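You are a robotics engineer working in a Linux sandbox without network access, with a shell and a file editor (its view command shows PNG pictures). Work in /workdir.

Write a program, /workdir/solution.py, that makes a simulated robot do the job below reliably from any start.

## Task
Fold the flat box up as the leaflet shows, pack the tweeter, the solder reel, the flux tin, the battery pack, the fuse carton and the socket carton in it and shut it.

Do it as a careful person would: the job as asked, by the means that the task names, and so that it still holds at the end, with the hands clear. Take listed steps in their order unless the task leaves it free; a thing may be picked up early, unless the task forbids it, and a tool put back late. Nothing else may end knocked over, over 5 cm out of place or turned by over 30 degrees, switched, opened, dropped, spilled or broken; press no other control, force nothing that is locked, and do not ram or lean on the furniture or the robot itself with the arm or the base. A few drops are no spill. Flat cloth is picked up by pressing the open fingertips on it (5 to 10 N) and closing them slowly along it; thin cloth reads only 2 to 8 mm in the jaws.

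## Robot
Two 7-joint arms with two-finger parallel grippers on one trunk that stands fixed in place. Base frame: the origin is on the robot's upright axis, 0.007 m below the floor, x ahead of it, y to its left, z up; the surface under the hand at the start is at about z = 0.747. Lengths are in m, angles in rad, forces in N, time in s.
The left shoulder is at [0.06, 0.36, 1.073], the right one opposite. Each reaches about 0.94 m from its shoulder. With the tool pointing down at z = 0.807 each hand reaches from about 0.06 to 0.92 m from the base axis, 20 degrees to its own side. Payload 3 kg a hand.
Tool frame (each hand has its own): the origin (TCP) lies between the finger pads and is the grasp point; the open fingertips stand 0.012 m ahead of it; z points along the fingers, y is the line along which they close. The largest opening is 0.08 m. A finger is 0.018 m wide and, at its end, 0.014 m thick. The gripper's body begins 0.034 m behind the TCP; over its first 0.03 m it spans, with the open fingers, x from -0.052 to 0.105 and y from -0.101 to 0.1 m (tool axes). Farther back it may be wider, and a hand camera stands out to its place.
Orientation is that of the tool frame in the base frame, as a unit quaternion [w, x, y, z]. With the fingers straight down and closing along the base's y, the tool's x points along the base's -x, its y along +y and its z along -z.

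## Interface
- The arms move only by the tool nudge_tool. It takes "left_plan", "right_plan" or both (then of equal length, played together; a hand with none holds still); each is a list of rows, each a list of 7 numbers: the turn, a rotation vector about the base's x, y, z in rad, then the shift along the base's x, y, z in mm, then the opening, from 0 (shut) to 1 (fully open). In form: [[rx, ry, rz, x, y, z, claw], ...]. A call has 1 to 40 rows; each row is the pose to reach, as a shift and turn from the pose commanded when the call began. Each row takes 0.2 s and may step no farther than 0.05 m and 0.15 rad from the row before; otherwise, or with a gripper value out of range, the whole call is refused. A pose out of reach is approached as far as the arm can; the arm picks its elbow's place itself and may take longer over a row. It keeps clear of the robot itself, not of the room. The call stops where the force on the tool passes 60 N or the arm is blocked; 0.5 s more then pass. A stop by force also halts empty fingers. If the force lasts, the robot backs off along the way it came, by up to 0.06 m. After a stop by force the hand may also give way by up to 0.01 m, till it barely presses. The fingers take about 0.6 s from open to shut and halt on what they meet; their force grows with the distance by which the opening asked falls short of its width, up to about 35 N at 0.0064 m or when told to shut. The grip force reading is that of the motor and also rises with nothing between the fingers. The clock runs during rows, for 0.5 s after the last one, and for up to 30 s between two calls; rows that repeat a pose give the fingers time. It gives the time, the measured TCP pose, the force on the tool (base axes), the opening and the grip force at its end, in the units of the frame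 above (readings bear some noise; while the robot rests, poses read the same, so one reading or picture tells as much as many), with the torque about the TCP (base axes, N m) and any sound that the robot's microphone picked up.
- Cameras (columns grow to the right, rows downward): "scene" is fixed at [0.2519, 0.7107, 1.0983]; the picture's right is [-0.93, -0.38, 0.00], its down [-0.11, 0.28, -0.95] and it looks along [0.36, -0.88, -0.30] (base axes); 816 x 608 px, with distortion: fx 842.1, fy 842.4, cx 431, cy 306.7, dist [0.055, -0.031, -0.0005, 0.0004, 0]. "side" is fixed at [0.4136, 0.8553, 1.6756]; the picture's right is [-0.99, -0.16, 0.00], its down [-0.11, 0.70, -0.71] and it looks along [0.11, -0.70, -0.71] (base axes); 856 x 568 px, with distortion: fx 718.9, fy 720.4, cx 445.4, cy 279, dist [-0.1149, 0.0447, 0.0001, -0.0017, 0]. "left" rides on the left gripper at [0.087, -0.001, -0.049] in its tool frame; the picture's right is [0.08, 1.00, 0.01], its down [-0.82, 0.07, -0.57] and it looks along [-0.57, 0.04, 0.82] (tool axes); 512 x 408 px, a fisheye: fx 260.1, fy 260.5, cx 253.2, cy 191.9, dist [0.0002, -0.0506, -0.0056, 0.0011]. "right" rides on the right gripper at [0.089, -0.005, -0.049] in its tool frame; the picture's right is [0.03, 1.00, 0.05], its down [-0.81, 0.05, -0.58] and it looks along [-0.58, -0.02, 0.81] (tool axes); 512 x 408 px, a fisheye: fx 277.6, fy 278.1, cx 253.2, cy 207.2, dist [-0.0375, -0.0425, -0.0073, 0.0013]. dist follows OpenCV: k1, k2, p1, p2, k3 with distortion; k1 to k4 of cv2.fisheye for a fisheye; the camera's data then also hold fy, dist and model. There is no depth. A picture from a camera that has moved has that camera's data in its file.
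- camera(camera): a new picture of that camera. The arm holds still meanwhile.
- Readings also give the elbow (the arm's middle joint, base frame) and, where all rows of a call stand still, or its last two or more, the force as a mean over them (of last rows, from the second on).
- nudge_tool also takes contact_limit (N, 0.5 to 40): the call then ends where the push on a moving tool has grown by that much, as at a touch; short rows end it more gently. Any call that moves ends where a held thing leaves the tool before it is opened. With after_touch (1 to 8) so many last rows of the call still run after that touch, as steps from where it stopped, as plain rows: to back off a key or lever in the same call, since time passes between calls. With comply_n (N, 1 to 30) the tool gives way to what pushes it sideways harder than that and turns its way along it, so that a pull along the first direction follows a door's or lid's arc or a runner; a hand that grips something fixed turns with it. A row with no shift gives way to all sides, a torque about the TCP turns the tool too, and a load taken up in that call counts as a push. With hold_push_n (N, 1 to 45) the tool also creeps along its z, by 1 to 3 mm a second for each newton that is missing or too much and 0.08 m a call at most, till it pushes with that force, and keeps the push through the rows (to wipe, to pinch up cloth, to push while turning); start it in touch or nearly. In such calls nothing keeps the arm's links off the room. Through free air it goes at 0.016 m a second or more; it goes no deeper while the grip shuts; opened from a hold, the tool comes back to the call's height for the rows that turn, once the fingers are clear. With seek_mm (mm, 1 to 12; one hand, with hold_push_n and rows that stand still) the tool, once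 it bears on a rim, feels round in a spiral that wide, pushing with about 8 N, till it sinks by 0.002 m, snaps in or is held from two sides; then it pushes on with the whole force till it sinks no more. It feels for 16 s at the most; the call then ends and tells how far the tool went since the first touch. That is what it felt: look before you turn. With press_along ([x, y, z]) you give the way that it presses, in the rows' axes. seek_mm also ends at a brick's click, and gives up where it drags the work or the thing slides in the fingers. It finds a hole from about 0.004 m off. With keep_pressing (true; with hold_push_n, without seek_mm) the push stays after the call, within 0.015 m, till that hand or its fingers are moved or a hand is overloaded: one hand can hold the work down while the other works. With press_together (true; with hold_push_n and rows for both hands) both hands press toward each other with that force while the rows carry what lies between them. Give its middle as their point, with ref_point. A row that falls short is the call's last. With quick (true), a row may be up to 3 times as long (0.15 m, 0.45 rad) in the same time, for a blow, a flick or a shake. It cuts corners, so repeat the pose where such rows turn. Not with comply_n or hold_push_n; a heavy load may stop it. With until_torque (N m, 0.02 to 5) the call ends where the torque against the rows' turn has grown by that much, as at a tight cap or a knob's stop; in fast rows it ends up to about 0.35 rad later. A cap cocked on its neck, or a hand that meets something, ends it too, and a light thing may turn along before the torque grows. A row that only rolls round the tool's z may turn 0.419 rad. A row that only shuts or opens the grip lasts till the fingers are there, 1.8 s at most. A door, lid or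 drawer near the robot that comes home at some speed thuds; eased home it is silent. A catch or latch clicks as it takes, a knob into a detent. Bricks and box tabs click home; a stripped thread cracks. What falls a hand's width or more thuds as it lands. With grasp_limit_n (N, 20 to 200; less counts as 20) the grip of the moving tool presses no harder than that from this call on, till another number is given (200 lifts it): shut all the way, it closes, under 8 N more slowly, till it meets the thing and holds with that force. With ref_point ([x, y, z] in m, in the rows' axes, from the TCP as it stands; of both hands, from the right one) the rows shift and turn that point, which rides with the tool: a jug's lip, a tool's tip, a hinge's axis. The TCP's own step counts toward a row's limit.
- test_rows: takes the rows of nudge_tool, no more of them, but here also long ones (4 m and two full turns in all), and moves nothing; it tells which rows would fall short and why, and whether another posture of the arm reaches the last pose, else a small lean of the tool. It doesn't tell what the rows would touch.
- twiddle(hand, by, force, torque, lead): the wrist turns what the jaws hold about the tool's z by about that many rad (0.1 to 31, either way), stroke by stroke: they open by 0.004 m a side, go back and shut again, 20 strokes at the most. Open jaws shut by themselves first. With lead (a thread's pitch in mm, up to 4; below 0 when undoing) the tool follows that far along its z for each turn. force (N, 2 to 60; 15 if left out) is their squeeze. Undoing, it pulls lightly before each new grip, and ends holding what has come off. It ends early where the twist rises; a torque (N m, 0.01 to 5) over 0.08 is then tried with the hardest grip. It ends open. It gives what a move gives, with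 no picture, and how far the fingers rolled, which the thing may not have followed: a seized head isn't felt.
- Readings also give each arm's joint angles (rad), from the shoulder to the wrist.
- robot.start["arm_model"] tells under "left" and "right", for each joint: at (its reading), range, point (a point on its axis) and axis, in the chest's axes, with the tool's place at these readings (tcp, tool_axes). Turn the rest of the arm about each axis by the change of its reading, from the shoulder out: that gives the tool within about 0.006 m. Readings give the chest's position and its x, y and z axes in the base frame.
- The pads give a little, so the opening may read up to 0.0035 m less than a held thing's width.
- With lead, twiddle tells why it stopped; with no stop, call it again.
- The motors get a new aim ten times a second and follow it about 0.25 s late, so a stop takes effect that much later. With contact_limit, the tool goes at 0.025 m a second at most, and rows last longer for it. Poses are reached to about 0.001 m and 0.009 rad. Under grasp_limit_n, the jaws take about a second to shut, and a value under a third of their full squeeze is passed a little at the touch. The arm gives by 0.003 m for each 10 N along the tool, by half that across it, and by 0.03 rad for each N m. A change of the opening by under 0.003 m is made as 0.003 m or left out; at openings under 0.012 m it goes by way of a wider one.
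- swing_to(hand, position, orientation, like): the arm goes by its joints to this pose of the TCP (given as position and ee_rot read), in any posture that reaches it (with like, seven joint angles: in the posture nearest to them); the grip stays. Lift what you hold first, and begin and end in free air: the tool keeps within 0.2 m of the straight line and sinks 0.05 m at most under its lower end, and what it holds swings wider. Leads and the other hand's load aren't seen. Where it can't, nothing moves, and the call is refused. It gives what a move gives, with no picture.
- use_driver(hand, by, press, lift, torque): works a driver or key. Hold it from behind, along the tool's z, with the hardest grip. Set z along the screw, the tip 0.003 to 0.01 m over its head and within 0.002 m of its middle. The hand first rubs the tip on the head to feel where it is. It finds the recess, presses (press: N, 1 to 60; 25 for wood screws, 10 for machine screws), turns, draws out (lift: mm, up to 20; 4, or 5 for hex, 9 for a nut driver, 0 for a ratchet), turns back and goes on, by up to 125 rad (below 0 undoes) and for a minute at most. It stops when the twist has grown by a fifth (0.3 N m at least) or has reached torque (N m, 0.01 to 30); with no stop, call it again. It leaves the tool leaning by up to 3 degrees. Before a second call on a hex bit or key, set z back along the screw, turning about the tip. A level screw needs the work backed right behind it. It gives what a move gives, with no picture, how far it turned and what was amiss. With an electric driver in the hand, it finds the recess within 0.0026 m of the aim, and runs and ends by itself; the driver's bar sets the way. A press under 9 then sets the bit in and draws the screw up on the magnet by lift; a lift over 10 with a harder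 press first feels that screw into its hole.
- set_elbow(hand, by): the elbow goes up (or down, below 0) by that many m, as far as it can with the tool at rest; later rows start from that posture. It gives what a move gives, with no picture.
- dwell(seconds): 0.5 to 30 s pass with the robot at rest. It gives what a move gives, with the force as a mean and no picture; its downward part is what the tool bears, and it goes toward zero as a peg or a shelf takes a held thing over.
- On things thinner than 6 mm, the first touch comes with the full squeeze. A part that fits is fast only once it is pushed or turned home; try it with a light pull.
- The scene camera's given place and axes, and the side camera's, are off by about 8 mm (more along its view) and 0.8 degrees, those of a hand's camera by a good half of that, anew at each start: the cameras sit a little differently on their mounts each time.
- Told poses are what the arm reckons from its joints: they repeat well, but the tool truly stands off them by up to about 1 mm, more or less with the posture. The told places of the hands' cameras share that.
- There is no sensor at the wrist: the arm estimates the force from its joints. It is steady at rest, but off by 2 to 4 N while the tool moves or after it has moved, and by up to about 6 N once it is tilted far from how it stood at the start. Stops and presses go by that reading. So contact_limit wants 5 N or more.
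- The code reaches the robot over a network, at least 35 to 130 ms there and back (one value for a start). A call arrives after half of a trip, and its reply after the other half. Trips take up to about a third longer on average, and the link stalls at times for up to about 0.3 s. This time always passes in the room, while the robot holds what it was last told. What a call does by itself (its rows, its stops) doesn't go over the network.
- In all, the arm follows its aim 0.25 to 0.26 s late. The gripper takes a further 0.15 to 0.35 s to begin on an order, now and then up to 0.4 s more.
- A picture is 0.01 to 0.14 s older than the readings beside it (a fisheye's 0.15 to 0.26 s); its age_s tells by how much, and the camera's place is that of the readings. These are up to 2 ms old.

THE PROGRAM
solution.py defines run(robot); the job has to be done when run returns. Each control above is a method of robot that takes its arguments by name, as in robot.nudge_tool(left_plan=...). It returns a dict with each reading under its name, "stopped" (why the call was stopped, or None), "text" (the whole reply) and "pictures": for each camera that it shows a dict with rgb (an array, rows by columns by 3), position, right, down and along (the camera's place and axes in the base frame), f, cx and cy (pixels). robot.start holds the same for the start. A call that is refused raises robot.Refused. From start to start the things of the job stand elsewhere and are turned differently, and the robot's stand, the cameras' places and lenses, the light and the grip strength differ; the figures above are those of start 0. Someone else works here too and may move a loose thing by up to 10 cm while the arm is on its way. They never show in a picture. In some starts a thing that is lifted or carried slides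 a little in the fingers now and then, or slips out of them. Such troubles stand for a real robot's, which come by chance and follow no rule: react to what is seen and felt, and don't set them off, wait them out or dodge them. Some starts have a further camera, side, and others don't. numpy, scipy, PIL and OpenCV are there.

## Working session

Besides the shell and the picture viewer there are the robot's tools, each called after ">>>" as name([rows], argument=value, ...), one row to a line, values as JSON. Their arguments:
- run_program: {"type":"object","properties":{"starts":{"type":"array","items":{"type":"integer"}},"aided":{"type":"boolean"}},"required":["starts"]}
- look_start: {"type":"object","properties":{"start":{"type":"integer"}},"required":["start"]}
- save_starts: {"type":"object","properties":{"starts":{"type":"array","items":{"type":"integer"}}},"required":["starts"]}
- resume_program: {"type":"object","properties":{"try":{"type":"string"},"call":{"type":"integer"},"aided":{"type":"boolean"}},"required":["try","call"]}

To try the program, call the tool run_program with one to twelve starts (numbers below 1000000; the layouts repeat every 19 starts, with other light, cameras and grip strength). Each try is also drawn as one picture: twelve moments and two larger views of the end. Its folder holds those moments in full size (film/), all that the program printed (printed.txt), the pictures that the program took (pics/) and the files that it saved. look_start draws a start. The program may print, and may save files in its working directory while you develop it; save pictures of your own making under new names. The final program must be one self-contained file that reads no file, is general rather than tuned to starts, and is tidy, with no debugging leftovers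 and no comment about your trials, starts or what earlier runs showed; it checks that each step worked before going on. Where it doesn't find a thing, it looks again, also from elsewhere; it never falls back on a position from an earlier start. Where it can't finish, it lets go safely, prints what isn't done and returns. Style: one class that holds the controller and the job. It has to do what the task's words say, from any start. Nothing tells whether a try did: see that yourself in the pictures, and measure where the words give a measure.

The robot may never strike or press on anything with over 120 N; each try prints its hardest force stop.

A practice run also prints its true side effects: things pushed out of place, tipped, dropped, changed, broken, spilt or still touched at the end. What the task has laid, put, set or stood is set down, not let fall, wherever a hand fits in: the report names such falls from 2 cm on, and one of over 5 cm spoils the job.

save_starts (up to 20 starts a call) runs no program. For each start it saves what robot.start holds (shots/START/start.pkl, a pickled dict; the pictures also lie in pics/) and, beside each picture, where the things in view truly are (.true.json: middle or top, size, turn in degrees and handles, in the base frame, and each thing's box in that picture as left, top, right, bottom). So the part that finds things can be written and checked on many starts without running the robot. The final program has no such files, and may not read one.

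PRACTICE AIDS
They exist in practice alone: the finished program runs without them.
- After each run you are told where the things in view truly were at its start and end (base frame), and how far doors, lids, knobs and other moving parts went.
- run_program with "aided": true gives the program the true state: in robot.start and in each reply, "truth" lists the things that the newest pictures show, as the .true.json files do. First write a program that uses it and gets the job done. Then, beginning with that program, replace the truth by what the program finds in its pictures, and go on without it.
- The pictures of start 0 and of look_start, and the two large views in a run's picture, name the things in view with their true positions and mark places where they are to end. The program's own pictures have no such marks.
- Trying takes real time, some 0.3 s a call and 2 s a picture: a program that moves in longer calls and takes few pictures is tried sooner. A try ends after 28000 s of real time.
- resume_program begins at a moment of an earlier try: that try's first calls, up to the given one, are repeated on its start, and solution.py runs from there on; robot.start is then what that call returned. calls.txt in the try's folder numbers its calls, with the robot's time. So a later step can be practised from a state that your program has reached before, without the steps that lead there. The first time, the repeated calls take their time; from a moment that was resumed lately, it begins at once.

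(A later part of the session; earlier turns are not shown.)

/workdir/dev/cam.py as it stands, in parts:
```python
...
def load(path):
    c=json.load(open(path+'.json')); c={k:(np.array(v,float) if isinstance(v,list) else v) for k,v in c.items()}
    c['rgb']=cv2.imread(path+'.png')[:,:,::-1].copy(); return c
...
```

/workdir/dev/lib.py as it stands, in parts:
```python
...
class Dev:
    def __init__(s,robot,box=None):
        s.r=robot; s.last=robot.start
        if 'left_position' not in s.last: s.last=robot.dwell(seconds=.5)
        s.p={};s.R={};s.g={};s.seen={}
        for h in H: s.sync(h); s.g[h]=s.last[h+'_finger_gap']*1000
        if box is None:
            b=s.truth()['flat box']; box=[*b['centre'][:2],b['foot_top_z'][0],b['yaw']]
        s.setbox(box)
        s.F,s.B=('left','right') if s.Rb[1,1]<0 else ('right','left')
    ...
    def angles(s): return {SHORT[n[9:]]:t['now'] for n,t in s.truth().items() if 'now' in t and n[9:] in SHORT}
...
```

>>> run_program(starts=[0,4,8,13,16,18])

```text
start 0: the program ran to its end; ended at 11 s after 12 calls; force stops 0; side effects: none; picture: runs/048_start0/film.png
truly, at the start (base frame, m): flat box middle [0.524, 0.015, 0.748], turned 165.0 degrees; tweeter middle [0.661, -0.309, 0.758], turned 138.0 degrees; flat box inside top [0.524, 0.013, 0.75], turned 165.0 degrees; solder reel middle [0.635, 0.259, 0.757], turned -100.0 degrees; flux tin middle [0.458, 0.216, 0.756], turned -141.0 degrees; battery pack middle [0.785, 0.122, 0.755], turned -19.0 degrees; fuse carton middle [0.508, -0.397, 0.755], turned 33.0 degrees; socket carton middle [0.581, -0.432, 0.757], turned 171.0 degrees; flat box lid flap middle [0.447, -0.273, 0.748], turned to 0.0 degrees (shut 90.0, open 0.0);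 flat box left lid wing middle [0.577, -0.213, 0.748], turned to 0.0 degrees (shut 90.0, open 0.0); flat box lid middle [0.472, -0.182, 0.748], turned to -0.0 degrees (shut 90.0, open 0.0); flat box back wall middle [0.497, -0.086, 0.748], turned to -0.0 degrees (shut 90.0, open 0.0); flat box left back ear middle [0.612, -0.116, 0.748], turned to 0.0 degrees (shut 90.0, open 0.0); flat box right lid wing middle [0.366, -0.156, 0.748], turned to 0.0 degrees (shut 90.0, open 0.0); flat box right back ear middle [0.383, -0.055, 0.748], turned to 0.0 degrees (shut 90.0, open 0.0); flat box inner wall middle [0.565, 0.165, 0.748], turned to 0.0 degrees (shut 90.0, open 0.0)
truly, at the end (base frame, m): flat box middle [0.524, 0.015, 0.748], turned 165.0 degrees; tweeter middle [0.661, -0.309, 0.758], turned 138.0 degrees; flat box inside top [0.524, 0.013, 0.75], turned 165.0 degrees; solder reel middle [0.635, 0.259, 0.757], turned -100.0 degrees; flux tin middle [0.458, 0.216, 0.756], turned -141.0 degrees; battery pack middle [0.785, 0.122, 0.755], turned -19.0 degrees; fuse carton middle [0.508, -0.397, 0.755], turned 33.0 degrees; socket carton middle [0.581, -0.432, 0.757], turned 171.0 degrees; flat box inner wall middle [0.565, 0.165, 0.748], turned to 0.0 degrees (shut 90.0, open 0.0); flat box wall top middle [0.558, 0.14, 0.748], turned to -0.0 degrees (shut 90.0, open 0.0); flat box lid middle [0.472, -0.182, 0.748], turned to -0.0 degrees (shut 90.0, open 0.0); flat box front wall middle [0.551, 0.115, 0.748], turned to -0.0 degrees (shut 90.0, open 0.0); flat box left lid wing middle [0.577, -0.213, 0.748], turned to 0.0 degrees (shut 90.0, open 0.0); flat box right front ear middle [0.437, 0.149, 0.748], turned to -0.0 degrees (shut 90.0, open 0.0); flat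 box back wall middle [0.497, -0.086, 0.748], turned to -0.0 degrees (shut 90.0, open 0.0); flat box left back ear middle [0.612, -0.116, 0.748], turned to 0.0 degrees (shut 90.0, open 0.0)
truly, parts that move: flat box lid flap turns from 90 (shut) to 0 (open) degrees: 0 at the start, 0 to 0 on the way, 0 at the end; flat box left lid wing turns from 90 (shut) to 0 (open) degrees: 0 at the start, 0 to 0 on the way, 0 at the end; flat box lid turns from 90 (shut) to 0 (open) degrees: -0 at the start, -0 to -0 on the way, -0 at the end; flat box back wall turns from 90 (shut) to 0 (open) degrees: -0 at the start, -0 to -0 on the way, -0 at the end; flat box left back ear turns from 90 (shut) to 0 (open) degrees: 0 at the start, 0 to 0 on the way, 0 at the end; flat box right lid wing turns from 90 (shut) to 0 (open) degrees: 0 at the start, 0 to 0 on the way, 0 at the end; flat box right back ear turns from 90 (shut) to 0 (open) degrees: 0 at the start, 0 to 0 on the way, 0 at the end; flat box inner wall turns from 90 (shut) to 0 (open) degrees: 0 at the start, 0 to 0 on the way, 0 at the end

start 4: the program ran to its end; ended at 11 s after 12 calls; force stops 0; side effects: none; picture: runs/048_start4/film.png
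truly, at the start (base frame, m): flat box middle [0.599, 0.006, 0.748], turned 143.0 degrees; tweeter middle [0.516, -0.364, 0.757], turned -143.0 degrees; flat box inside top [0.598, 0.005, 0.75], turned 143.0 degrees; solder reel middle [0.691, -0.284, 0.757], turned -146.0 degrees; flux tin middle [0.511, 0.28, 0.755], turned 34.0 degrees; battery pack middle [0.456, 0.167, 0.755], turned 127.0 degrees; fuse carton middle [0.423, -0.327, 0.756], turned 179.0 degrees; socket carton middle [0.8, 0.255, 0.757], turned 89.0 degrees; flat box right front ear middle [0.569, 0.164, 0.748], turned to -0.0 degrees (shut 90.0, open 0.0); flat box inner wall middle [0.693, 0.13, 0.748], turned to 0.0 degrees (shut 90.0, open 0.0); flat box wall top middle [0.678, 0.11, 0.748], turned to -0.0 degrees (shut 90.0, open 0.0); flat box front wall middle [0.662, 0.089, 0.748], turned to -0.0 degrees (shut 90.0, open 0.0); flat box right side middle [0.504, 0.079, 0.748], turned to 0.0 degrees (shut 90.0, open 0.0); green jack plug middle [0.566, 0.457, 0.754], turned 176.0 degrees; flat box left lid wing middle [0.561, -0.224, 0.748], turned to 0.0 degrees (shut 90.0, open 0.0); yellow jack plug middle [0.464, 0.454, 0.754], turned -162.0 degrees
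truly, at the end (base frame, m): flat box middle [0.599, 0.006, 0.748], turned 143.0 degrees; tweeter middle [0.516, -0.364, 0.757], turned -143.0 degrees; flat box inside top [0.598, 0.005, 0.75], turned 143.0 degrees; solder reel middle [0.691, -0.284, 0.757], turned -146.0 degrees; flux tin middle [0.511, 0.28, 0.755], turned 34.0 degrees; battery pack middle [0.456, 0.167, 0.755], turned 127.0 degrees; fuse carton middle [0.423, -0.327, 0.756], turned 179.0 degrees; socket carton middle [0.8, 0.255, 0.757], turned 89.0 degrees; flat box right front ear middle [0.569, 0.164, 0.748], turned to -0.0 degrees (shut 90.0, open 0.0); flat box lid middle [0.476, -0.155, 0.748], turned to 0.0 degrees (shut 90.0, open 0.0); flat box left lid wing middle [0.561, -0.224, 0.748], turned to 0.0 degrees (shut 90.0, open 0.0); flat box right side middle [0.504, 0.079, 0.748], turned to 0.0 degrees (shut 90.0, open 0.0); flat box back wall middle [0.536, -0.077, 0.748], turned to -0.0 degrees (shut 90.0, open 0.0); flat box left back ear middle [0.631, -0.148, 0.748], turned to 0.0 degrees (shut 90.0, open 0.0); flat box lid flap middle [0.418, -0.231, 0.748], turned to 0.0 degrees (shut 90.0, open 0.0); flat box right lid wing middle [0.387, -0.091, 0.748], turned to 0.0 degrees (shut 90.0, open 0.0)
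truly, parts that move: flat box right front ear turns from 90 (shut) to 0 (open) degrees: -0 at the start, -0 to -0 on the way, -0 at the end; flat box inner wall turns from 90 (shut) to 0 (open) degrees: 0 at the start, 0 to 0 on the way, 0 at the end; flat box wall top turns from 90 (shut) to 0 (open) degrees: -0 at the start, -0 to -0 on the way, -0 at the end; flat box front wall turns from 90 (shut) to 0 (open) degrees: -0 at the start, -0 to -0 on the way, -0 at the end; flat box right side turns from 90 (shut) to 0 (open) degrees: 0 at the start, 0 to 0 on the way, 0 at the end; flat box left lid wing turns from 90 (shut) to 0 (open) degrees: 0 at the start, 0 to 0 on the way, 0 at the end; flat box lid flap turns from 90 (shut) to 0 (open) degrees: 0 at the start, 0 to 0 on the way, 0 at the end; flat box lid turns from 90 (shut) to 0 (open) degrees: 0 at the start, 0 to 0 on the way, 0 at the end

start 8: the program ran to its end; ended at 11 s after 12 calls; force stops 0; side effects: none; picture: runs/048_start8/film.png
truly, at the start (base frame, m): flat box middle [0.703, -0.104, 0.742], turned 169.0 degrees; tweeter middle [0.631, 0.235, 0.752], turned 167.0 degrees; flat box inside top [0.703, -0.105, 0.744], turned 169.0 degrees; solder reel middle [0.512, -0.144, 0.75], turned -46.0 degrees; flux tin middle [0.809, 0.163, 0.75], turned -119.0 degrees; battery pack middle [0.541, 0.021, 0.749], turned 165.0 degrees; fuse carton middle [0.91, -0.404, 0.751], turned -100.0 degrees; socket carton middle [0.65, -0.462, 0.751], turned -39.0 degrees; flat box right lid wing middle [0.558, -0.286, 0.742], turned to 0.0 degrees (shut 90.0, open 0.0); flat box lid middle [0.666, -0.303, 0.742], turned to 0.0 degrees (shut 90.0, open 0.0); flat box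 right front ear middle [0.606, 0.023, 0.742], turned to -0.0 degrees (shut 90.0, open 0.0); flat box right back ear middle [0.568, -0.184, 0.742], turned to 0.0 degrees (shut 90.0, open 0.0); flat box lid flap middle [0.649, -0.396, 0.742], turned to 0.0 degrees (shut 90.0, open 0.0); flat box inner wall middle [0.732, 0.049, 0.742], turned to 0.0 degrees (shut 90.0, open 0.0); flat box back wall middle [0.684, -0.206, 0.742], turned to -0.0 degrees (shut 90.0, open 0.0); flat box wall top middle [0.727, 0.024, 0.742], turned to -0.0 degrees (shut 90.0, open 0.0)
truly, at the end (base frame, m): flat box middle [0.703, -0.104, 0.742], turned 169.0 degrees; tweeter middle [0.631, 0.235, 0.752], turned 167.0 degrees; flat box inside top [0.703, -0.105, 0.744], turned 169.0 degrees; solder reel middle [0.512, -0.144, 0.75], turned -46.0 degrees; flux tin middle [0.809, 0.163, 0.75], turned -119.0 degrees; battery pack middle [0.541, 0.021, 0.749], turned 165.0 degrees; fuse carton middle [0.91, -0.404, 0.751], turned -100.0 degrees; socket carton middle [0.65, -0.462, 0.751], turned -39.0 degrees; flat box right back ear middle [0.568, -0.184, 0.742], turned to 0.0 degrees (shut 90.0, open 0.0); flat box right side middle [0.586, -0.082, 0.742], turned to 0.0 degrees (shut 90.0, open 0.0); flat box right lid wing middle [0.558, -0.286, 0.742], turned to 0.0 degrees (shut 90.0, open 0.0); flat box back wall middle [0.684, -0.206, 0.742], turned to -0.0 degrees (shut 90.0, open 0.0); flat box right front ear middle [0.606, 0.023, 0.742], turned to -0.0 degrees (shut 90.0, open 0.0); flat box lid middle [0.666, -0.303, 0.742], turned to 0.0 degrees (shut 90.0, open 0.0); yellow jack plug middle [0.572, 0.372, 0.748], turned 165.0 degrees; flat box inner wall middle [0.732,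 0.049, 0.742], turned to 0.0 degrees (shut 90.0, open 0.0)
truly, parts that move: flat box right lid wing turns from 90 (shut) to 0 (open) degrees: 0 at the start, 0 to 0 on the way, 0 at the end; flat box lid turns from 90 (shut) to 0 (open) degrees: 0 at the start, 0 to 0 on the way, 0 at the end; flat box right front ear turns from 90 (shut) to 0 (open) degrees: -0 at the start, -0 to -0 on the way, -0 at the end; flat box right back ear turns from 90 (shut) to 0 (open) degrees: 0 at the start, 0 to 0 on the way, 0 at the end; flat box lid flap turns from 90 (shut) to 0 (open) degrees: 0 at the start, 0 to 0 on the way, 0 at the end; flat box inner wall turns from 90 (shut) to 0 (open) degrees: 0 at the start, 0 to 0 on the way, 0 at the end; flat box back wall turns from 90 (shut) to 0 (open) degrees: -0 at the start, -0 to -0 on the way, -0 at the end; flat box wall top turns from 90 (shut) to 0 (open) degrees: -0 at the start, -0 to -0 on the way, -0 at the end

start 13: the program ran to its end; ended at 11 s after 12 calls; force stops 0; side effects: none; picture: runs/048_start13/film.png
truly, at the start (base frame, m): flat box middle [0.555, 0.038, 0.732], turned -12.0 degrees; tweeter middle [0.694, -0.28, 0.742], turned 163.0 degrees; flat box inside top [0.555, 0.04, 0.733], turned -12.0 degrees; solder reel middle [0.801, 0.329, 0.741], turned -79.0 degrees; flux tin middle [0.443, 0.279, 0.74], turned 2.0 degrees; battery pack middle [0.51, 0.425, 0.739], turned 175.0 degrees; fuse carton middle [0.558, -0.332, 0.74], turned 123.0 degrees; socket carton middle [0.635, -0.416, 0.741], turned 57.0 degrees; flat box left lid wing middle [0.491, 0.263, 0.732], turned to 0.0 degrees (shut 90.0, open 0.0); flat box lid middle [0.597, 0.237, 0.732],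 turned to 0.0 degrees (shut 90.0, open 0.0); flat box lid flap middle [0.617, 0.33, 0.732], turned to 0.0 degrees (shut 90.0, open 0.0); flat box right front ear middle [0.649, -0.091, 0.732], turned to -0.0 degrees (shut 90.0, open 0.0); flat box inner wall middle [0.523, -0.114, 0.732], turned to 0.0 degrees (shut 90.0, open 0.0); flat box left back ear middle [0.46, 0.165, 0.732], turned to 0.0 degrees (shut 90.0, open 0.0); flat box wall top middle [0.528, -0.089, 0.732], turned to -0.0 degrees (shut 90.0, open 0.0); flat box back wall middle [0.577, 0.14, 0.732], turned to -0.0 degrees (shut 90.0, open 0.0)
truly, at the end (base frame, m): flat box middle [0.555, 0.038, 0.732], turned -12.0 degrees; tweeter middle [0.694, -0.28, 0.742], turned 163.0 degrees; flat box inside top [0.555, 0.04, 0.733], turned -12.0 degrees; solder reel middle [0.801, 0.329, 0.741], turned -79.0 degrees; flux tin middle [0.443, 0.279, 0.74], turned 2.0 degrees; battery pack middle [0.51, 0.425, 0.739], turned 175.0 degrees; fuse carton middle [0.558, -0.332, 0.74], turned 123.0 degrees; socket carton middle [0.635, -0.416, 0.741], turned 57.0 degrees; flat box inner wall middle [0.523, -0.114, 0.732], turned to 0.0 degrees (shut 90.0, open 0.0); flat box left back ear middle [0.46, 0.165, 0.732], turned to 0.0 degrees (shut 90.0, open 0.0); flat box back wall middle [0.577, 0.14, 0.732], turned to -0.0 degrees (shut 90.0, open 0.0); flat box wall top middle [0.528, -0.089, 0.732], turned to -0.0 degrees (shut 90.0, open 0.0); flat box left lid wing middle [0.491, 0.263, 0.732], turned to 0.0 degrees (shut 90.0, open 0.0); flat box lid middle [0.597, 0.237, 0.732], turned to 0.0 degrees (shut 90.0, open 0.0); flat box front wall middle [0.533, -0.064, 0.732], turned to -0.0 degrees (shut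 90.0, open 0.0); flat box left side middle [0.438, 0.063, 0.732], turned to 0.0 degrees (shut 90.0, open 0.0)
truly, parts that move: flat box left lid wing turns from 90 (shut) to 0 (open) degrees: 0 at the start, 0 to 0 on the way, 0 at the end; flat box lid turns from 90 (shut) to 0 (open) degrees: 0 at the start, 0 to 0 on the way, 0 at the end; flat box lid flap turns from 90 (shut) to 0 (open) degrees: 0 at the start, 0 to 0 on the way, 0 at the end; flat box right front ear turns from 90 (shut) to 0 (open) degrees: -0 at the start, -0 to -0 on the way, -0 at the end; flat box inner wall turns from 90 (shut) to 0 (open) degrees: 0 at the start, 0 to 0 on the way, 0 at the end; flat box left back ear turns from 90 (shut) to 0 (open) degrees: 0 at the start, 0 to 0 on the way, 0 at the end; flat box wall top turns from 90 (shut) to 0 (open) degrees: -0 at the start, -0 to -0 on the way, -0 at the end; flat box back wall turns from 90 (shut) to 0 (open) degrees: -0 at the start, -0 to -0 on the way, -0 at the end

start 16: the program ran to its end; ended at 11 s after 12 calls; force stops 0; side effects: none; picture: runs/048_start16/film.png
truly, at the start (base frame, m): flat box middle [0.563, 0.021, 0.742], turned -173.0 degrees; tweeter middle [0.629, -0.316, 0.752], turned 96.0 degrees; flat box inside top [0.563, 0.02, 0.743], turned -173.0 degrees; solder reel middle [0.476, 0.327, 0.75], turned 78.0 degrees; flux tin middle [0.56, -0.401, 0.749], turned 67.0 degrees; battery pack middle [0.645, -0.414, 0.748], turned -15.0 degrees; fuse carton middle [0.582, 0.405, 0.749], turned 172.0 degrees; socket carton middle [0.407, 0.272, 0.75], turned -101.0 degrees; flat box lid flap middle [0.598, -0.275, 0.742], turned to 0.0 degrees (shut 90.0, open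 0.0); flat box lid middle [0.587, -0.181, 0.742], turned to 0.0 degrees (shut 90.0, open 0.0); flat box inner wall middle [0.545, 0.176, 0.742], turned to 0.0 degrees (shut 90.0, open 0.0); flat box right lid wing middle [0.479, -0.196, 0.742], turned to 0.0 degrees (shut 90.0, open 0.0); flat box wall top middle [0.548, 0.15, 0.742], turned to -0.0 degrees (shut 90.0, open 0.0); flat box front wall middle [0.551, 0.125, 0.742], turned to -0.0 degrees (shut 90.0, open 0.0); flat box left front ear middle [0.669, 0.141, 0.742], turned to -0.0 degrees (shut 90.0, open 0.0); flat box left lid wing middle [0.696, -0.171, 0.742], turned to 0.0 degrees (shut 90.0, open 0.0)
truly, at the end (base frame, m): flat box middle [0.563, 0.021, 0.742], turned -173.0 degrees; tweeter middle [0.629, -0.316, 0.752], turned 96.0 degrees; flat box inside top [0.563, 0.02, 0.743], turned -173.0 degrees; solder reel middle [0.476, 0.327, 0.75], turned 78.0 degrees; flux tin middle [0.56, -0.401, 0.749], turned 67.0 degrees; battery pack middle [0.645, -0.414, 0.748], turned -15.0 degrees; fuse carton middle [0.582, 0.405, 0.749], turned 172.0 degrees; socket carton middle [0.407, 0.272, 0.75], turned -101.0 degrees; flat box inner wall middle [0.545, 0.176, 0.742], turned to 0.0 degrees (shut 90.0, open 0.0); flat box wall top middle [0.548, 0.15, 0.742], turned to -0.0 degrees (shut 90.0, open 0.0); flat box right lid wing middle [0.479, -0.196, 0.742], turned to 0.0 degrees (shut 90.0, open 0.0); flat box front wall middle [0.551, 0.125, 0.742], turned to -0.0 degrees (shut 90.0, open 0.0); flat box lid middle [0.587, -0.181, 0.742], turned to 0.0 degrees (shut 90.0, open 0.0); flat box right back ear middle [0.457, -0.096, 0.742], turned to 0.0 degrees (shut 90.0, open 0.0); flat box back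 wall middle [0.575, -0.082, 0.742], turned to -0.0 degrees (shut 90.0, open 0.0); flat box right front ear middle [0.432, 0.113, 0.742], turned to -0.0 degrees (shut 90.0, open 0.0)
truly, parts that move: flat box lid flap turns from 90 (shut) to 0 (open) degrees: 0 at the start, 0 to 0 on the way, 0 at the end; flat box lid turns from 90 (shut) to 0 (open) degrees: 0 at the start, 0 to 0 on the way, 0 at the end; flat box inner wall turns from 90 (shut) to 0 (open) degrees: 0 at the start, 0 to 0 on the way, 0 at the end; flat box right lid wing turns from 90 (shut) to 0 (open) degrees: 0 at the start, 0 to 0 on the way, 0 at the end; flat box wall top turns from 90 (shut) to 0 (open) degrees: -0 at the start, -0 to -0 on the way, -0 at the end; flat box front wall turns from 90 (shut) to 0 (open) degrees: -0 at the start, -0 to -0 on the way, -0 at the end; flat box left front ear turns from 90 (shut) to 0 (open) degrees: -0 at the start, -0 to -0 on the way, -0 at the end; flat box left lid wing turns from 90 (shut) to 0 (open) degrees: 0 at the start, 0 to 0 on the way, 0 at the end

start 18: the program ran to its end; ended at 11 s after 12 calls; force stops 0; side effects: none; picture: runs/048_start18/film.png
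truly, at the start (base frame, m): flat box middle [0.567, 0.058, 0.739], turned 137.0 degrees; tweeter middle [0.49, 0.313, 0.748], turned 67.0 degrees; flat box inside top [0.566, 0.057, 0.74], turned 137.0 degrees; solder reel middle [0.658, -0.327, 0.747], turned -33.0 degrees; flux tin middle [0.739, -0.335, 0.746], turned -22.0 degrees; battery pack middle [0.755, 0.306, 0.745], turned -126.0 degrees; fuse carton middle [0.659, 0.33, 0.746], turned 45.0 degrees; socket carton middle [0.495, -0.378, 0.748], turned 42.0 degrees; flat box left lid wing middle [0.507, -0.167, 0.739], turned to 0.0 degrees (shut 90.0, open 0.0); flat box left back ear middle [0.583, -0.099, 0.739], turned to 0.0 degrees (shut 90.0, open 0.0); flat box right front ear middle [0.552, 0.217, 0.739], turned to -0.0 degrees (shut 90.0, open 0.0); blue jack plug middle [0.565, 0.419, 0.744], turned 172.0 degrees; flat box inner wall middle [0.673, 0.172, 0.739], turned to -0.0 degrees (shut 90.0, open 0.0); flat box lid middle [0.429, -0.091, 0.739], turned to -0.0 degrees (shut 90.0, open 0.0); flat box wall top middle [0.656, 0.153, 0.739], turned to -0.0 degrees (shut 90.0, open 0.0); flat box left side middle [0.654, -0.023, 0.739], turned to 0.0 degrees (shut 90.0, open 0.0)
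truly, at the end (base frame, m): flat box middle [0.567, 0.058, 0.739], turned 137.0 degrees; tweeter middle [0.49, 0.313, 0.748], turned 67.0 degrees; flat box inside top [0.566, 0.057, 0.74], turned 137.0 degrees; solder reel middle [0.658, -0.327, 0.747], turned -33.0 degrees; flux tin middle [0.739, -0.335, 0.746], turned -22.0 degrees; battery pack middle [0.755, 0.306, 0.745], turned -126.0 degrees; fuse carton middle [0.659, 0.33, 0.746], turned 45.0 degrees; socket carton middle [0.495, -0.378, 0.748], turned 42.0 degrees; flat box left lid wing middle [0.507, -0.167, 0.739], turned to 0.0 degrees (shut 90.0, open 0.0); flat box right side middle [0.48, 0.139, 0.739], turned to 0.0 degrees (shut 90.0, open 0.0); flat box right front ear middle [0.552, 0.217, 0.739], turned to -0.0 degrees (shut 90.0, open 0.0); flat box left back ear middle [0.583, -0.099, 0.739], turned to 0.0 degrees (shut 90.0, open 0.0); flat box lid middle [0.429, -0.091, 0.739], turned to -0.0 degrees (shut 90.0, open 0.0); flat box front wall middle [0.638, 0.134, 0.739], turned to -0.0 degrees (shut 90.0, open 0.0); flat box wall top middle [0.656, 0.153, 0.739], turned to -0.0 degrees (shut 90.0, open 0.0); flat box inner wall middle [0.673, 0.172, 0.739], turned to -0.0 degrees (shut 90.0, open 0.0)
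truly, parts that move: flat box left lid wing turns from 90 (shut) to 0 (open) degrees: 0 at the start, 0 to 0 on the way, 0 at the end; flat box left back ear turns from 90 (shut) to 0 (open) degrees: 0 at the start, 0 to 0 on the way, 0 at the end; flat box right front ear turns from 90 (shut) to 0 (open) degrees: -0 at the start, -0 to -0 on the way, -0 at the end; flat box inner wall turns from 90 (shut) to 0 (open) degrees: -0 at the start, -0 to -0 on the way, -0 at the end; flat box lid turns from 90 (shut) to 0 (open) degrees: -0 at the start, -0 to -0 on the way, -0 at the end; flat box wall top turns from 90 (shut) to 0 (open) degrees: -0 at the start, -0 to -0 on the way, -0 at the end; flat box left side turns from 90 (shut) to 0 (open) degrees: 0 at the start, 0 to 0 on the way, 0 at the end; flat box right side turns from 90 (shut) to 0 (open) degrees: 0 at the start, 0 to 0 on the way, 0 at the end
```

```bash
cd /workdir
cat > dev/geo.py <<'EOF'
import cv2
import numpy as np
from scipy.optimize import least_squares
from scipy.spatial.transform import Rotation

X, Y, Z = np.eye(3)
HANDS = ('left', 'right')


# ---------------------------------------------------------------- geometry

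def sind(a):
    return np.sin(np.radians(a))


def cosd(a):
    return np.cos(np.radians(a))


def unit(v):
    return v / (np.linalg.norm(v, axis=-1, keepdims=True) + 1e-9)


def turn(axis, degrees=1.0):
    return cv2.Rodrigues(np.asarray(axis, float) * np.radians(degrees))[0]


def to_base(frame, points):
    """A frame is (x, y, z, yaw)."""
    return np.asarray(points, float) @ turn(Z, frame[3]).T + frame[:3]


def to_frame(frame, points):
    return (np.asarray(points, float) - frame[:3]) @ turn(Z, frame[3])


def lattice(*axes):
    return np.stack(np.meshgrid(*axes, indexing='ij'), -1)


# ---------------------------------------------------------------- the box

def cutting_plan():
    """Each panel's parent and outline in the flat blank; its crease joins the first and last corner."""
    def band(*half):
        return np.array([*half, *[(-x, y) for x, y in half[::-1]]])

    plan = {'floor': (None, band((96.5, -81.5), (96.5, 81.5))),
            'front': ('floor', band((97.5, -81.5), (97.5, -126.5))),
            'top': ('front', band((94, -126.5), (94, -133.6))),
            'inner': ('top', band((94, -133.6), (92, -177), (70, -177), (70, -179.5), (37, -179.5), (37, -177))),
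            'back': ('floor', band((96.5, 81.5), (96.5, 126.5))),
            'lid': ('back', band((93, 126.5), (93, 279.6))),
            'flap': ('lid', band((88.5, 279.6), (76.5, 319)))}
    for s, tag in ((1, '+'), (-1, '-')):
        for name, parent, corners in (
                ('side', 'floor', [(96.5, -78.4), (142, -78.4), (142, 78.4), (96.5, 78.4)]),
                ('front ear', 'side' + tag, [(99.5, -78.4), (99.5, -137.5), (129.5, -137.5), (140.5, -117), (140.5, -78.4)]),
                ('back ear', 'side' + tag, [(99.5, 78.4), (99.5, 132), (129.5, 132), (140.5, 112), (140.5, 78.4)]),
                ('wing', 'lid', [(92, 133), (106, 140), (118, 152), (126, 165), (130, 177), (130, 261.5), (92, 275)])):
            plan[name + tag] = (parent, np.array(corners) * [s, 1])
    return plan


PANELS = cutting_plan()
CARD = 3.0


def edge_marks(corners, spacing=6.0):
    """Points along a panel's outline, in its middle plane, with their outward directions."""
    sense = np.sign(cv2.contourArea(np.float32(corners), oriented=True))
    points, outward = [], []
    for a, b in zip(corners, np.roll(corners, -1, 0)):
        n = int(np.ceil(np.linalg.norm(b - a) / spacing))
        points += [[*(a + (b - a) * (k + .5) / n), CARD / 2] for k in range(n)]
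        outward += [sense * np.cross([*unit(b - a), 0], Z)] * n
    return np.array(points), np.array(outward)


MARKS = {name: edge_marks(corners) for name, (_, corners) in PANELS.items()}
OWNER = np.concatenate([[name] * len(points) for name, (points, _) in MARKS.items()])
CREASES = {name: (np.array([*c[0], CARD / 2]), np.sign(cv2.contourArea(np.float32(c), oriented=True))
                  * np.array([*unit(c[0] - c[-1]), 0])) for name, (_, c) in PANELS.items()}


def folded(angles):
    """The edge marks of the box with these crease angles: places, outward directions, face normals."""
    placed, marks = {None: (np.eye(3), np.zeros(3))}, []
    for name, (parent, _) in PANELS.items():
        R, t = placed[parent]
        pivot, axis = CREASES[name]
        fold = turn(axis, angles.get(name, 0))
        R, t = placed[name] = R @ fold, t + R @ (pivot - fold @ pivot)
        points, outward = MARKS[name]
        marks.append([points @ R.T + t, outward @ R.T, np.tile(R[:, 2], (len(points), 1))])
    return np.concatenate(marks, axis=1)


# ---------------------------------------------------------------- pictures

def eye(view):
    """The camera's place and axes, corrected for how it sits on its bracket."""
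    return view['at'] + view['axes'] @ view['seat'][:3], view['axes'] @ turn(view['seat'][3:])


def project(view, points):
    at, axes = eye(view)
    x, y, z = np.moveaxis((points - at) @ axes, -1, 0)
    r = np.hypot(x, y) + 1e-9
    angle = np.minimum(np.arctan2(r, z), 1.2)
    scale = angle * np.polyval([*view['dist'][::-1], 1], angle ** 2) / r
    return np.stack([x * scale * view['f'] + view['cx'], y * scale * view['fy'] + view['cy']], -1)


def sample(image, pixels):
    pixels = np.float32(pixels)
    return cv2.remap(image, pixels[..., 0], pixels[..., 1], cv2.INTER_LINEAR, borderValue=(np.nan,) * 4)


def make_view(picture, tcp, tool, gap, seat):
    """A hand camera's picture, blanked outside the lens and where the hand itself shows."""
    view = {key: picture[key] for key in ('f', 'fy', 'cx', 'cy', 'dist')}
    view.update(at=np.array(picture['position']) * 1000, seat=seat,
                axes=Rotation.from_matrix(np.column_stack([picture[k] for k in ('right', 'down', 'along')])).as_matrix())
    rgb = cv2.GaussianBlur(np.float32(picture['rgb']), (0, 0), .7)
    clear = np.zeros(rgb.shape[:2], np.uint8)
    cv2.circle(clear, (round(view['cx']), round(view['cy'])), round(.47 * rgb.shape[1]), 1, -1)
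    for s in (1, -1):
        for ys, zs in (((gap / 2 - 6, gap / 2 + 21), (-12, 20)), ((gap / 2 - 6, gap / 2 + 36), (-34, -4)), ((0, 110), (-45, -27))):
            corners = lattice([-10, 14], s * np.linspace(*ys, 4), zs).reshape(-1, 3) @ tool.T + tcp
            cv2.fillConvexPoly(clear, cv2.convexHull(np.int32(project(view, corners))), 0)
    rgb[clear == 0] = np.nan
    view.update(rgb=rgb, grey=rgb.mean(2))
    return view


def outline(view, frame, angles):
    """The marks on the box's silhouette: their numbers, face offsets, pixels and outward pixel directions."""
    points, outward, normal = folded(angles)
    facing = (unit(to_frame(frame, eye(view)[0]) - points) * normal).sum(1)
    offset = np.sign(facing)[:, None] * CARD / 2
    points = points + normal * offset
    pixels, ahead, out = project(view, to_base(frame, [points, points + np.cross(normal, outward), points + outward]))
    across = unit((ahead - pixels)[:, ::-1] * [1, -1])
    across *= np.sign((across * (out - pixels)).sum(1))[:, None]
    covered = np.zeros(view['grey'].shape, np.float32)
    for name in PANELS:
        cv2.fillPoly(covered, [np.int32(np.round(pixels[OWNER == name]))], 1)
    beyond = sample(covered, pixels[:, None] + across[:, None] * np.array([[2.5], [5]]))
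    seen = sample(view['grey'], pixels[:, None] + across[:, None] * np.array([[-4], [4]]))
    keep = np.flatnonzero((beyond.max(1) < .5) & np.isfinite(seen).all(1) & (abs(facing) > .15))
    return keep, offset[keep], pixels[keep], across[keep]


def find_edges(view, pixels, across, reach):
    """Along each direction, the offset of the best step from light to dark, and whether there is one."""
    steps = np.arange(-reach - 1, reach + 1.1, .25)
    line = sample(view['grey'], pixels[:, None] + across[:, None] * steps[:, None])
    drop = cv2.GaussianBlur(np.nan_to_num(line[:, :-8] - line[:, 8:]), (7, 1), 0)
    best = (drop * (1 - .4 * (steps[4:-4] / reach) ** 2)).argmax(1)
    rows = np.arange(len(best))
    return steps[best + 4], (drop[rows, best] > .08 * line[rows, best]) & (abs(steps[best + 4]) < reach)


def search_box(views, frame, angles, shifts, yaws):
    """The frames, best first, in which the silhouette is lightest inside and darkest outside."""
    points, _, normal = folded(angles)
    score = np.zeros((len(yaws), len(shifts)))
    for view in views:
        keep, offset, _, _ = outline(view, frame, angles)
    return score


def fit_box(views, frame, angles, loose=(), calibrate=False, reaches=(16, 8, 4, 3)):
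    """Fits the frame and the loose creases to the pictures; with calibrate, also the height and the cameras' seats."""
    seats = list({id(view['seat']): view['seat'] for view in views}.values()) if calibrate else []
    prior = np.concatenate([frame, [angles[name] for name in loose], np.zeros(6 * len(seats))])
    spread = np.concatenate([[30, 30, 20 if calibrate else .01, 10], [10] * len(loose), [3, 3, 3, .3, .3, .3] * len(seats)])
    state = np.concatenate([prior[:4 + len(loose)], *seats])

    def unpack(values):
        for seat, part in zip(seats, values[4 + len(loose):].reshape(-1, 6)):
            seat[:] = part
        return values[:4], {**angles, **dict(zip(loose, values[4:]))}

    def misfit(values):
        now, bends = unpack(values)
        points, _, normal = folded(bends)
        errors = [((project(view, to_base(now, points[keep] + normal[keep] * offset)) - goal) * across).sum(1)
                  for view, keep, offset, goal, across in matches]
        errors = np.concatenate([[], *errors]) / (reach / 6)
        return np.concatenate([np.sign(errors) * np.sqrt(np.log1p(errors ** 2)), 2 * (values - prior) / spread])

    for reach in reaches:
        matches = []
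        for view in views:
            keep, offset, pixels, across = outline(view, *unpack(state))
            if len(keep):
                shift, ok = find_edges(view, pixels, across, reach)
                matches.append((view, keep[ok], offset[ok], (pixels + across * shift[:, None])[ok], across[ok]))
        state = least_squares(misfit, state, x_scale='jac', ftol=1e-3, max_nfev=12).x
    return unpack(state)


def agreement(views, frame, angles, names=tuple(PANELS)):
    """The share of the named panels' silhouette that lies on an edge in the pictures."""
    hits = []
    for view in views:
        keep, _, pixels, across = outline(view, frame, angles)
        if len(keep):
            hits += list(find_edges(view, pixels, across, 2)[1][np.isin(OWNER[keep], names)])
    return sum(hits) / max(len(hits), 4)
EOF
cat > dev/tv.py <<'EOF'
import sys,pickle,glob,json,time,warnings; sys.path.insert(0,'/workdir/dev'); warnings.simplefilter('ignore')
from geo import *
np.set_printoptions(precision=1,suppress=True,linewidth=200)
def truth(n):
    T={}
    for f in glob.glob(f'/workdir/shots/{n}/pics/*.true.json'): T.update({t['name']:t for t in json.load(open(f))['things']})
    return T
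def loadviews(d):
    seat={h:np.zeros(6) for h in HANDS}; V=[]
    for h,pic,r in pickle.load(open(d+'/views.pkl','rb')):
        q=r[h+'_ee_rot']; V.append(make_view(pic,np.array(r[h+'_position'])*1000,Rotation.from_quat([*q[1:],q[0]]).as_matrix(),r[h+'_finger_gap']*1000,seat[h]))
    return V,seat
EOF
cat > /tmp/t.py <<'EOF'
import sys; sys.path.insert(0,'/workdir/dev')
from tv import *
ims=[];cache={}
for n in(0,4,8,13,16,18):
    V,seat=loadviews(f'/workdir/runs/048_start{n}'); b=truth(n)['flat box']; f0=np.array([b['centre'][0]*1000,b['centre'][1]*1000,b['centre'][2]*1000-1.5,b['yaw']])
    t=time.time(); f,a=fit_box(V,f0+[8,-8,8,2],{},calibrate=True); print(n,f-f0,seat['left'],seat['right'],round(agreement(V,f,a),2),round(time.time()-t,1)); cache[n]=V,f
    G=lattice(np.arange(1050,200,-3.),np.arange(650,-750,-3.),[f[2]])[:,:,0]
    S=np.array([sample(v['rgb'],project(v,G)) for v in V]); ims.append(np.nan_to_num(np.nanmedian(S,0)))
pickle.dump(cache,open('/tmp/cache.pkl','wb'))
cv2.imwrite('/workdir/dev/a.png',(np.vstack([np.hstack(ims[:3]),np.hstack(ims[3:]),cv2.resize(np.hstack([np.nan_to_num(V[i]['rgb']) for i in(0,3,5)]),(1401,372))])[:,:,::-1]/255)**.8*255)
EOF
python /tmp/t.py
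```

```text
0 [0.4 1.2 4.5 0. ] [ 2.2  6.  -3.1 -0.2  0.1 -0.7] [-1.1  6.6 -1.6  0.1  0.1 -0.1] 1.0 0.3
4 [ 1.2  1.   3.3 -0.3] [-3.9  1.1 -8.9  0.  -0.  -0.4] [ 7.2  1.4 -8.8 -0.1  0.2 -0.4] 1.0 0.3
8 [1.7 1.1 0.1 0.6] [ 2.8 -3.3 -4.9  0.5  0.3  0.2] [ 4.4  3.1  4.  -0.4  0.2  0.2] 1.0 0.2
13 [ 0.5 -1.1  4.6 -0.1] [ 1.4  1.2 -1.4 -0.1  0.2  0.2] [-0.1  5.7 -4.4 -0.1  0.3  0.4] 1.0 0.2
16 [ 0.8  0.8  5.4 -0.2] [ 4.8  2.8 -1.8 -0.  -0.  -0.1] [-2.6  1.5 -5.9 -0.  -0.6 -0. ] 1.0 0.2
18 [1.5 1.4 4.2 0.3] [ 4.7  1.8 -9.2 -0.   0.2 -0.5] [-2.   8.4 -5.9 -0.4  0.1 -0. ] 1.0 0.3[ WARN:0@3.352] global loadsave.cpp:1063 imwrite_ Unsupported depth image for selected encoder is fallbacked to CV_8U.
```

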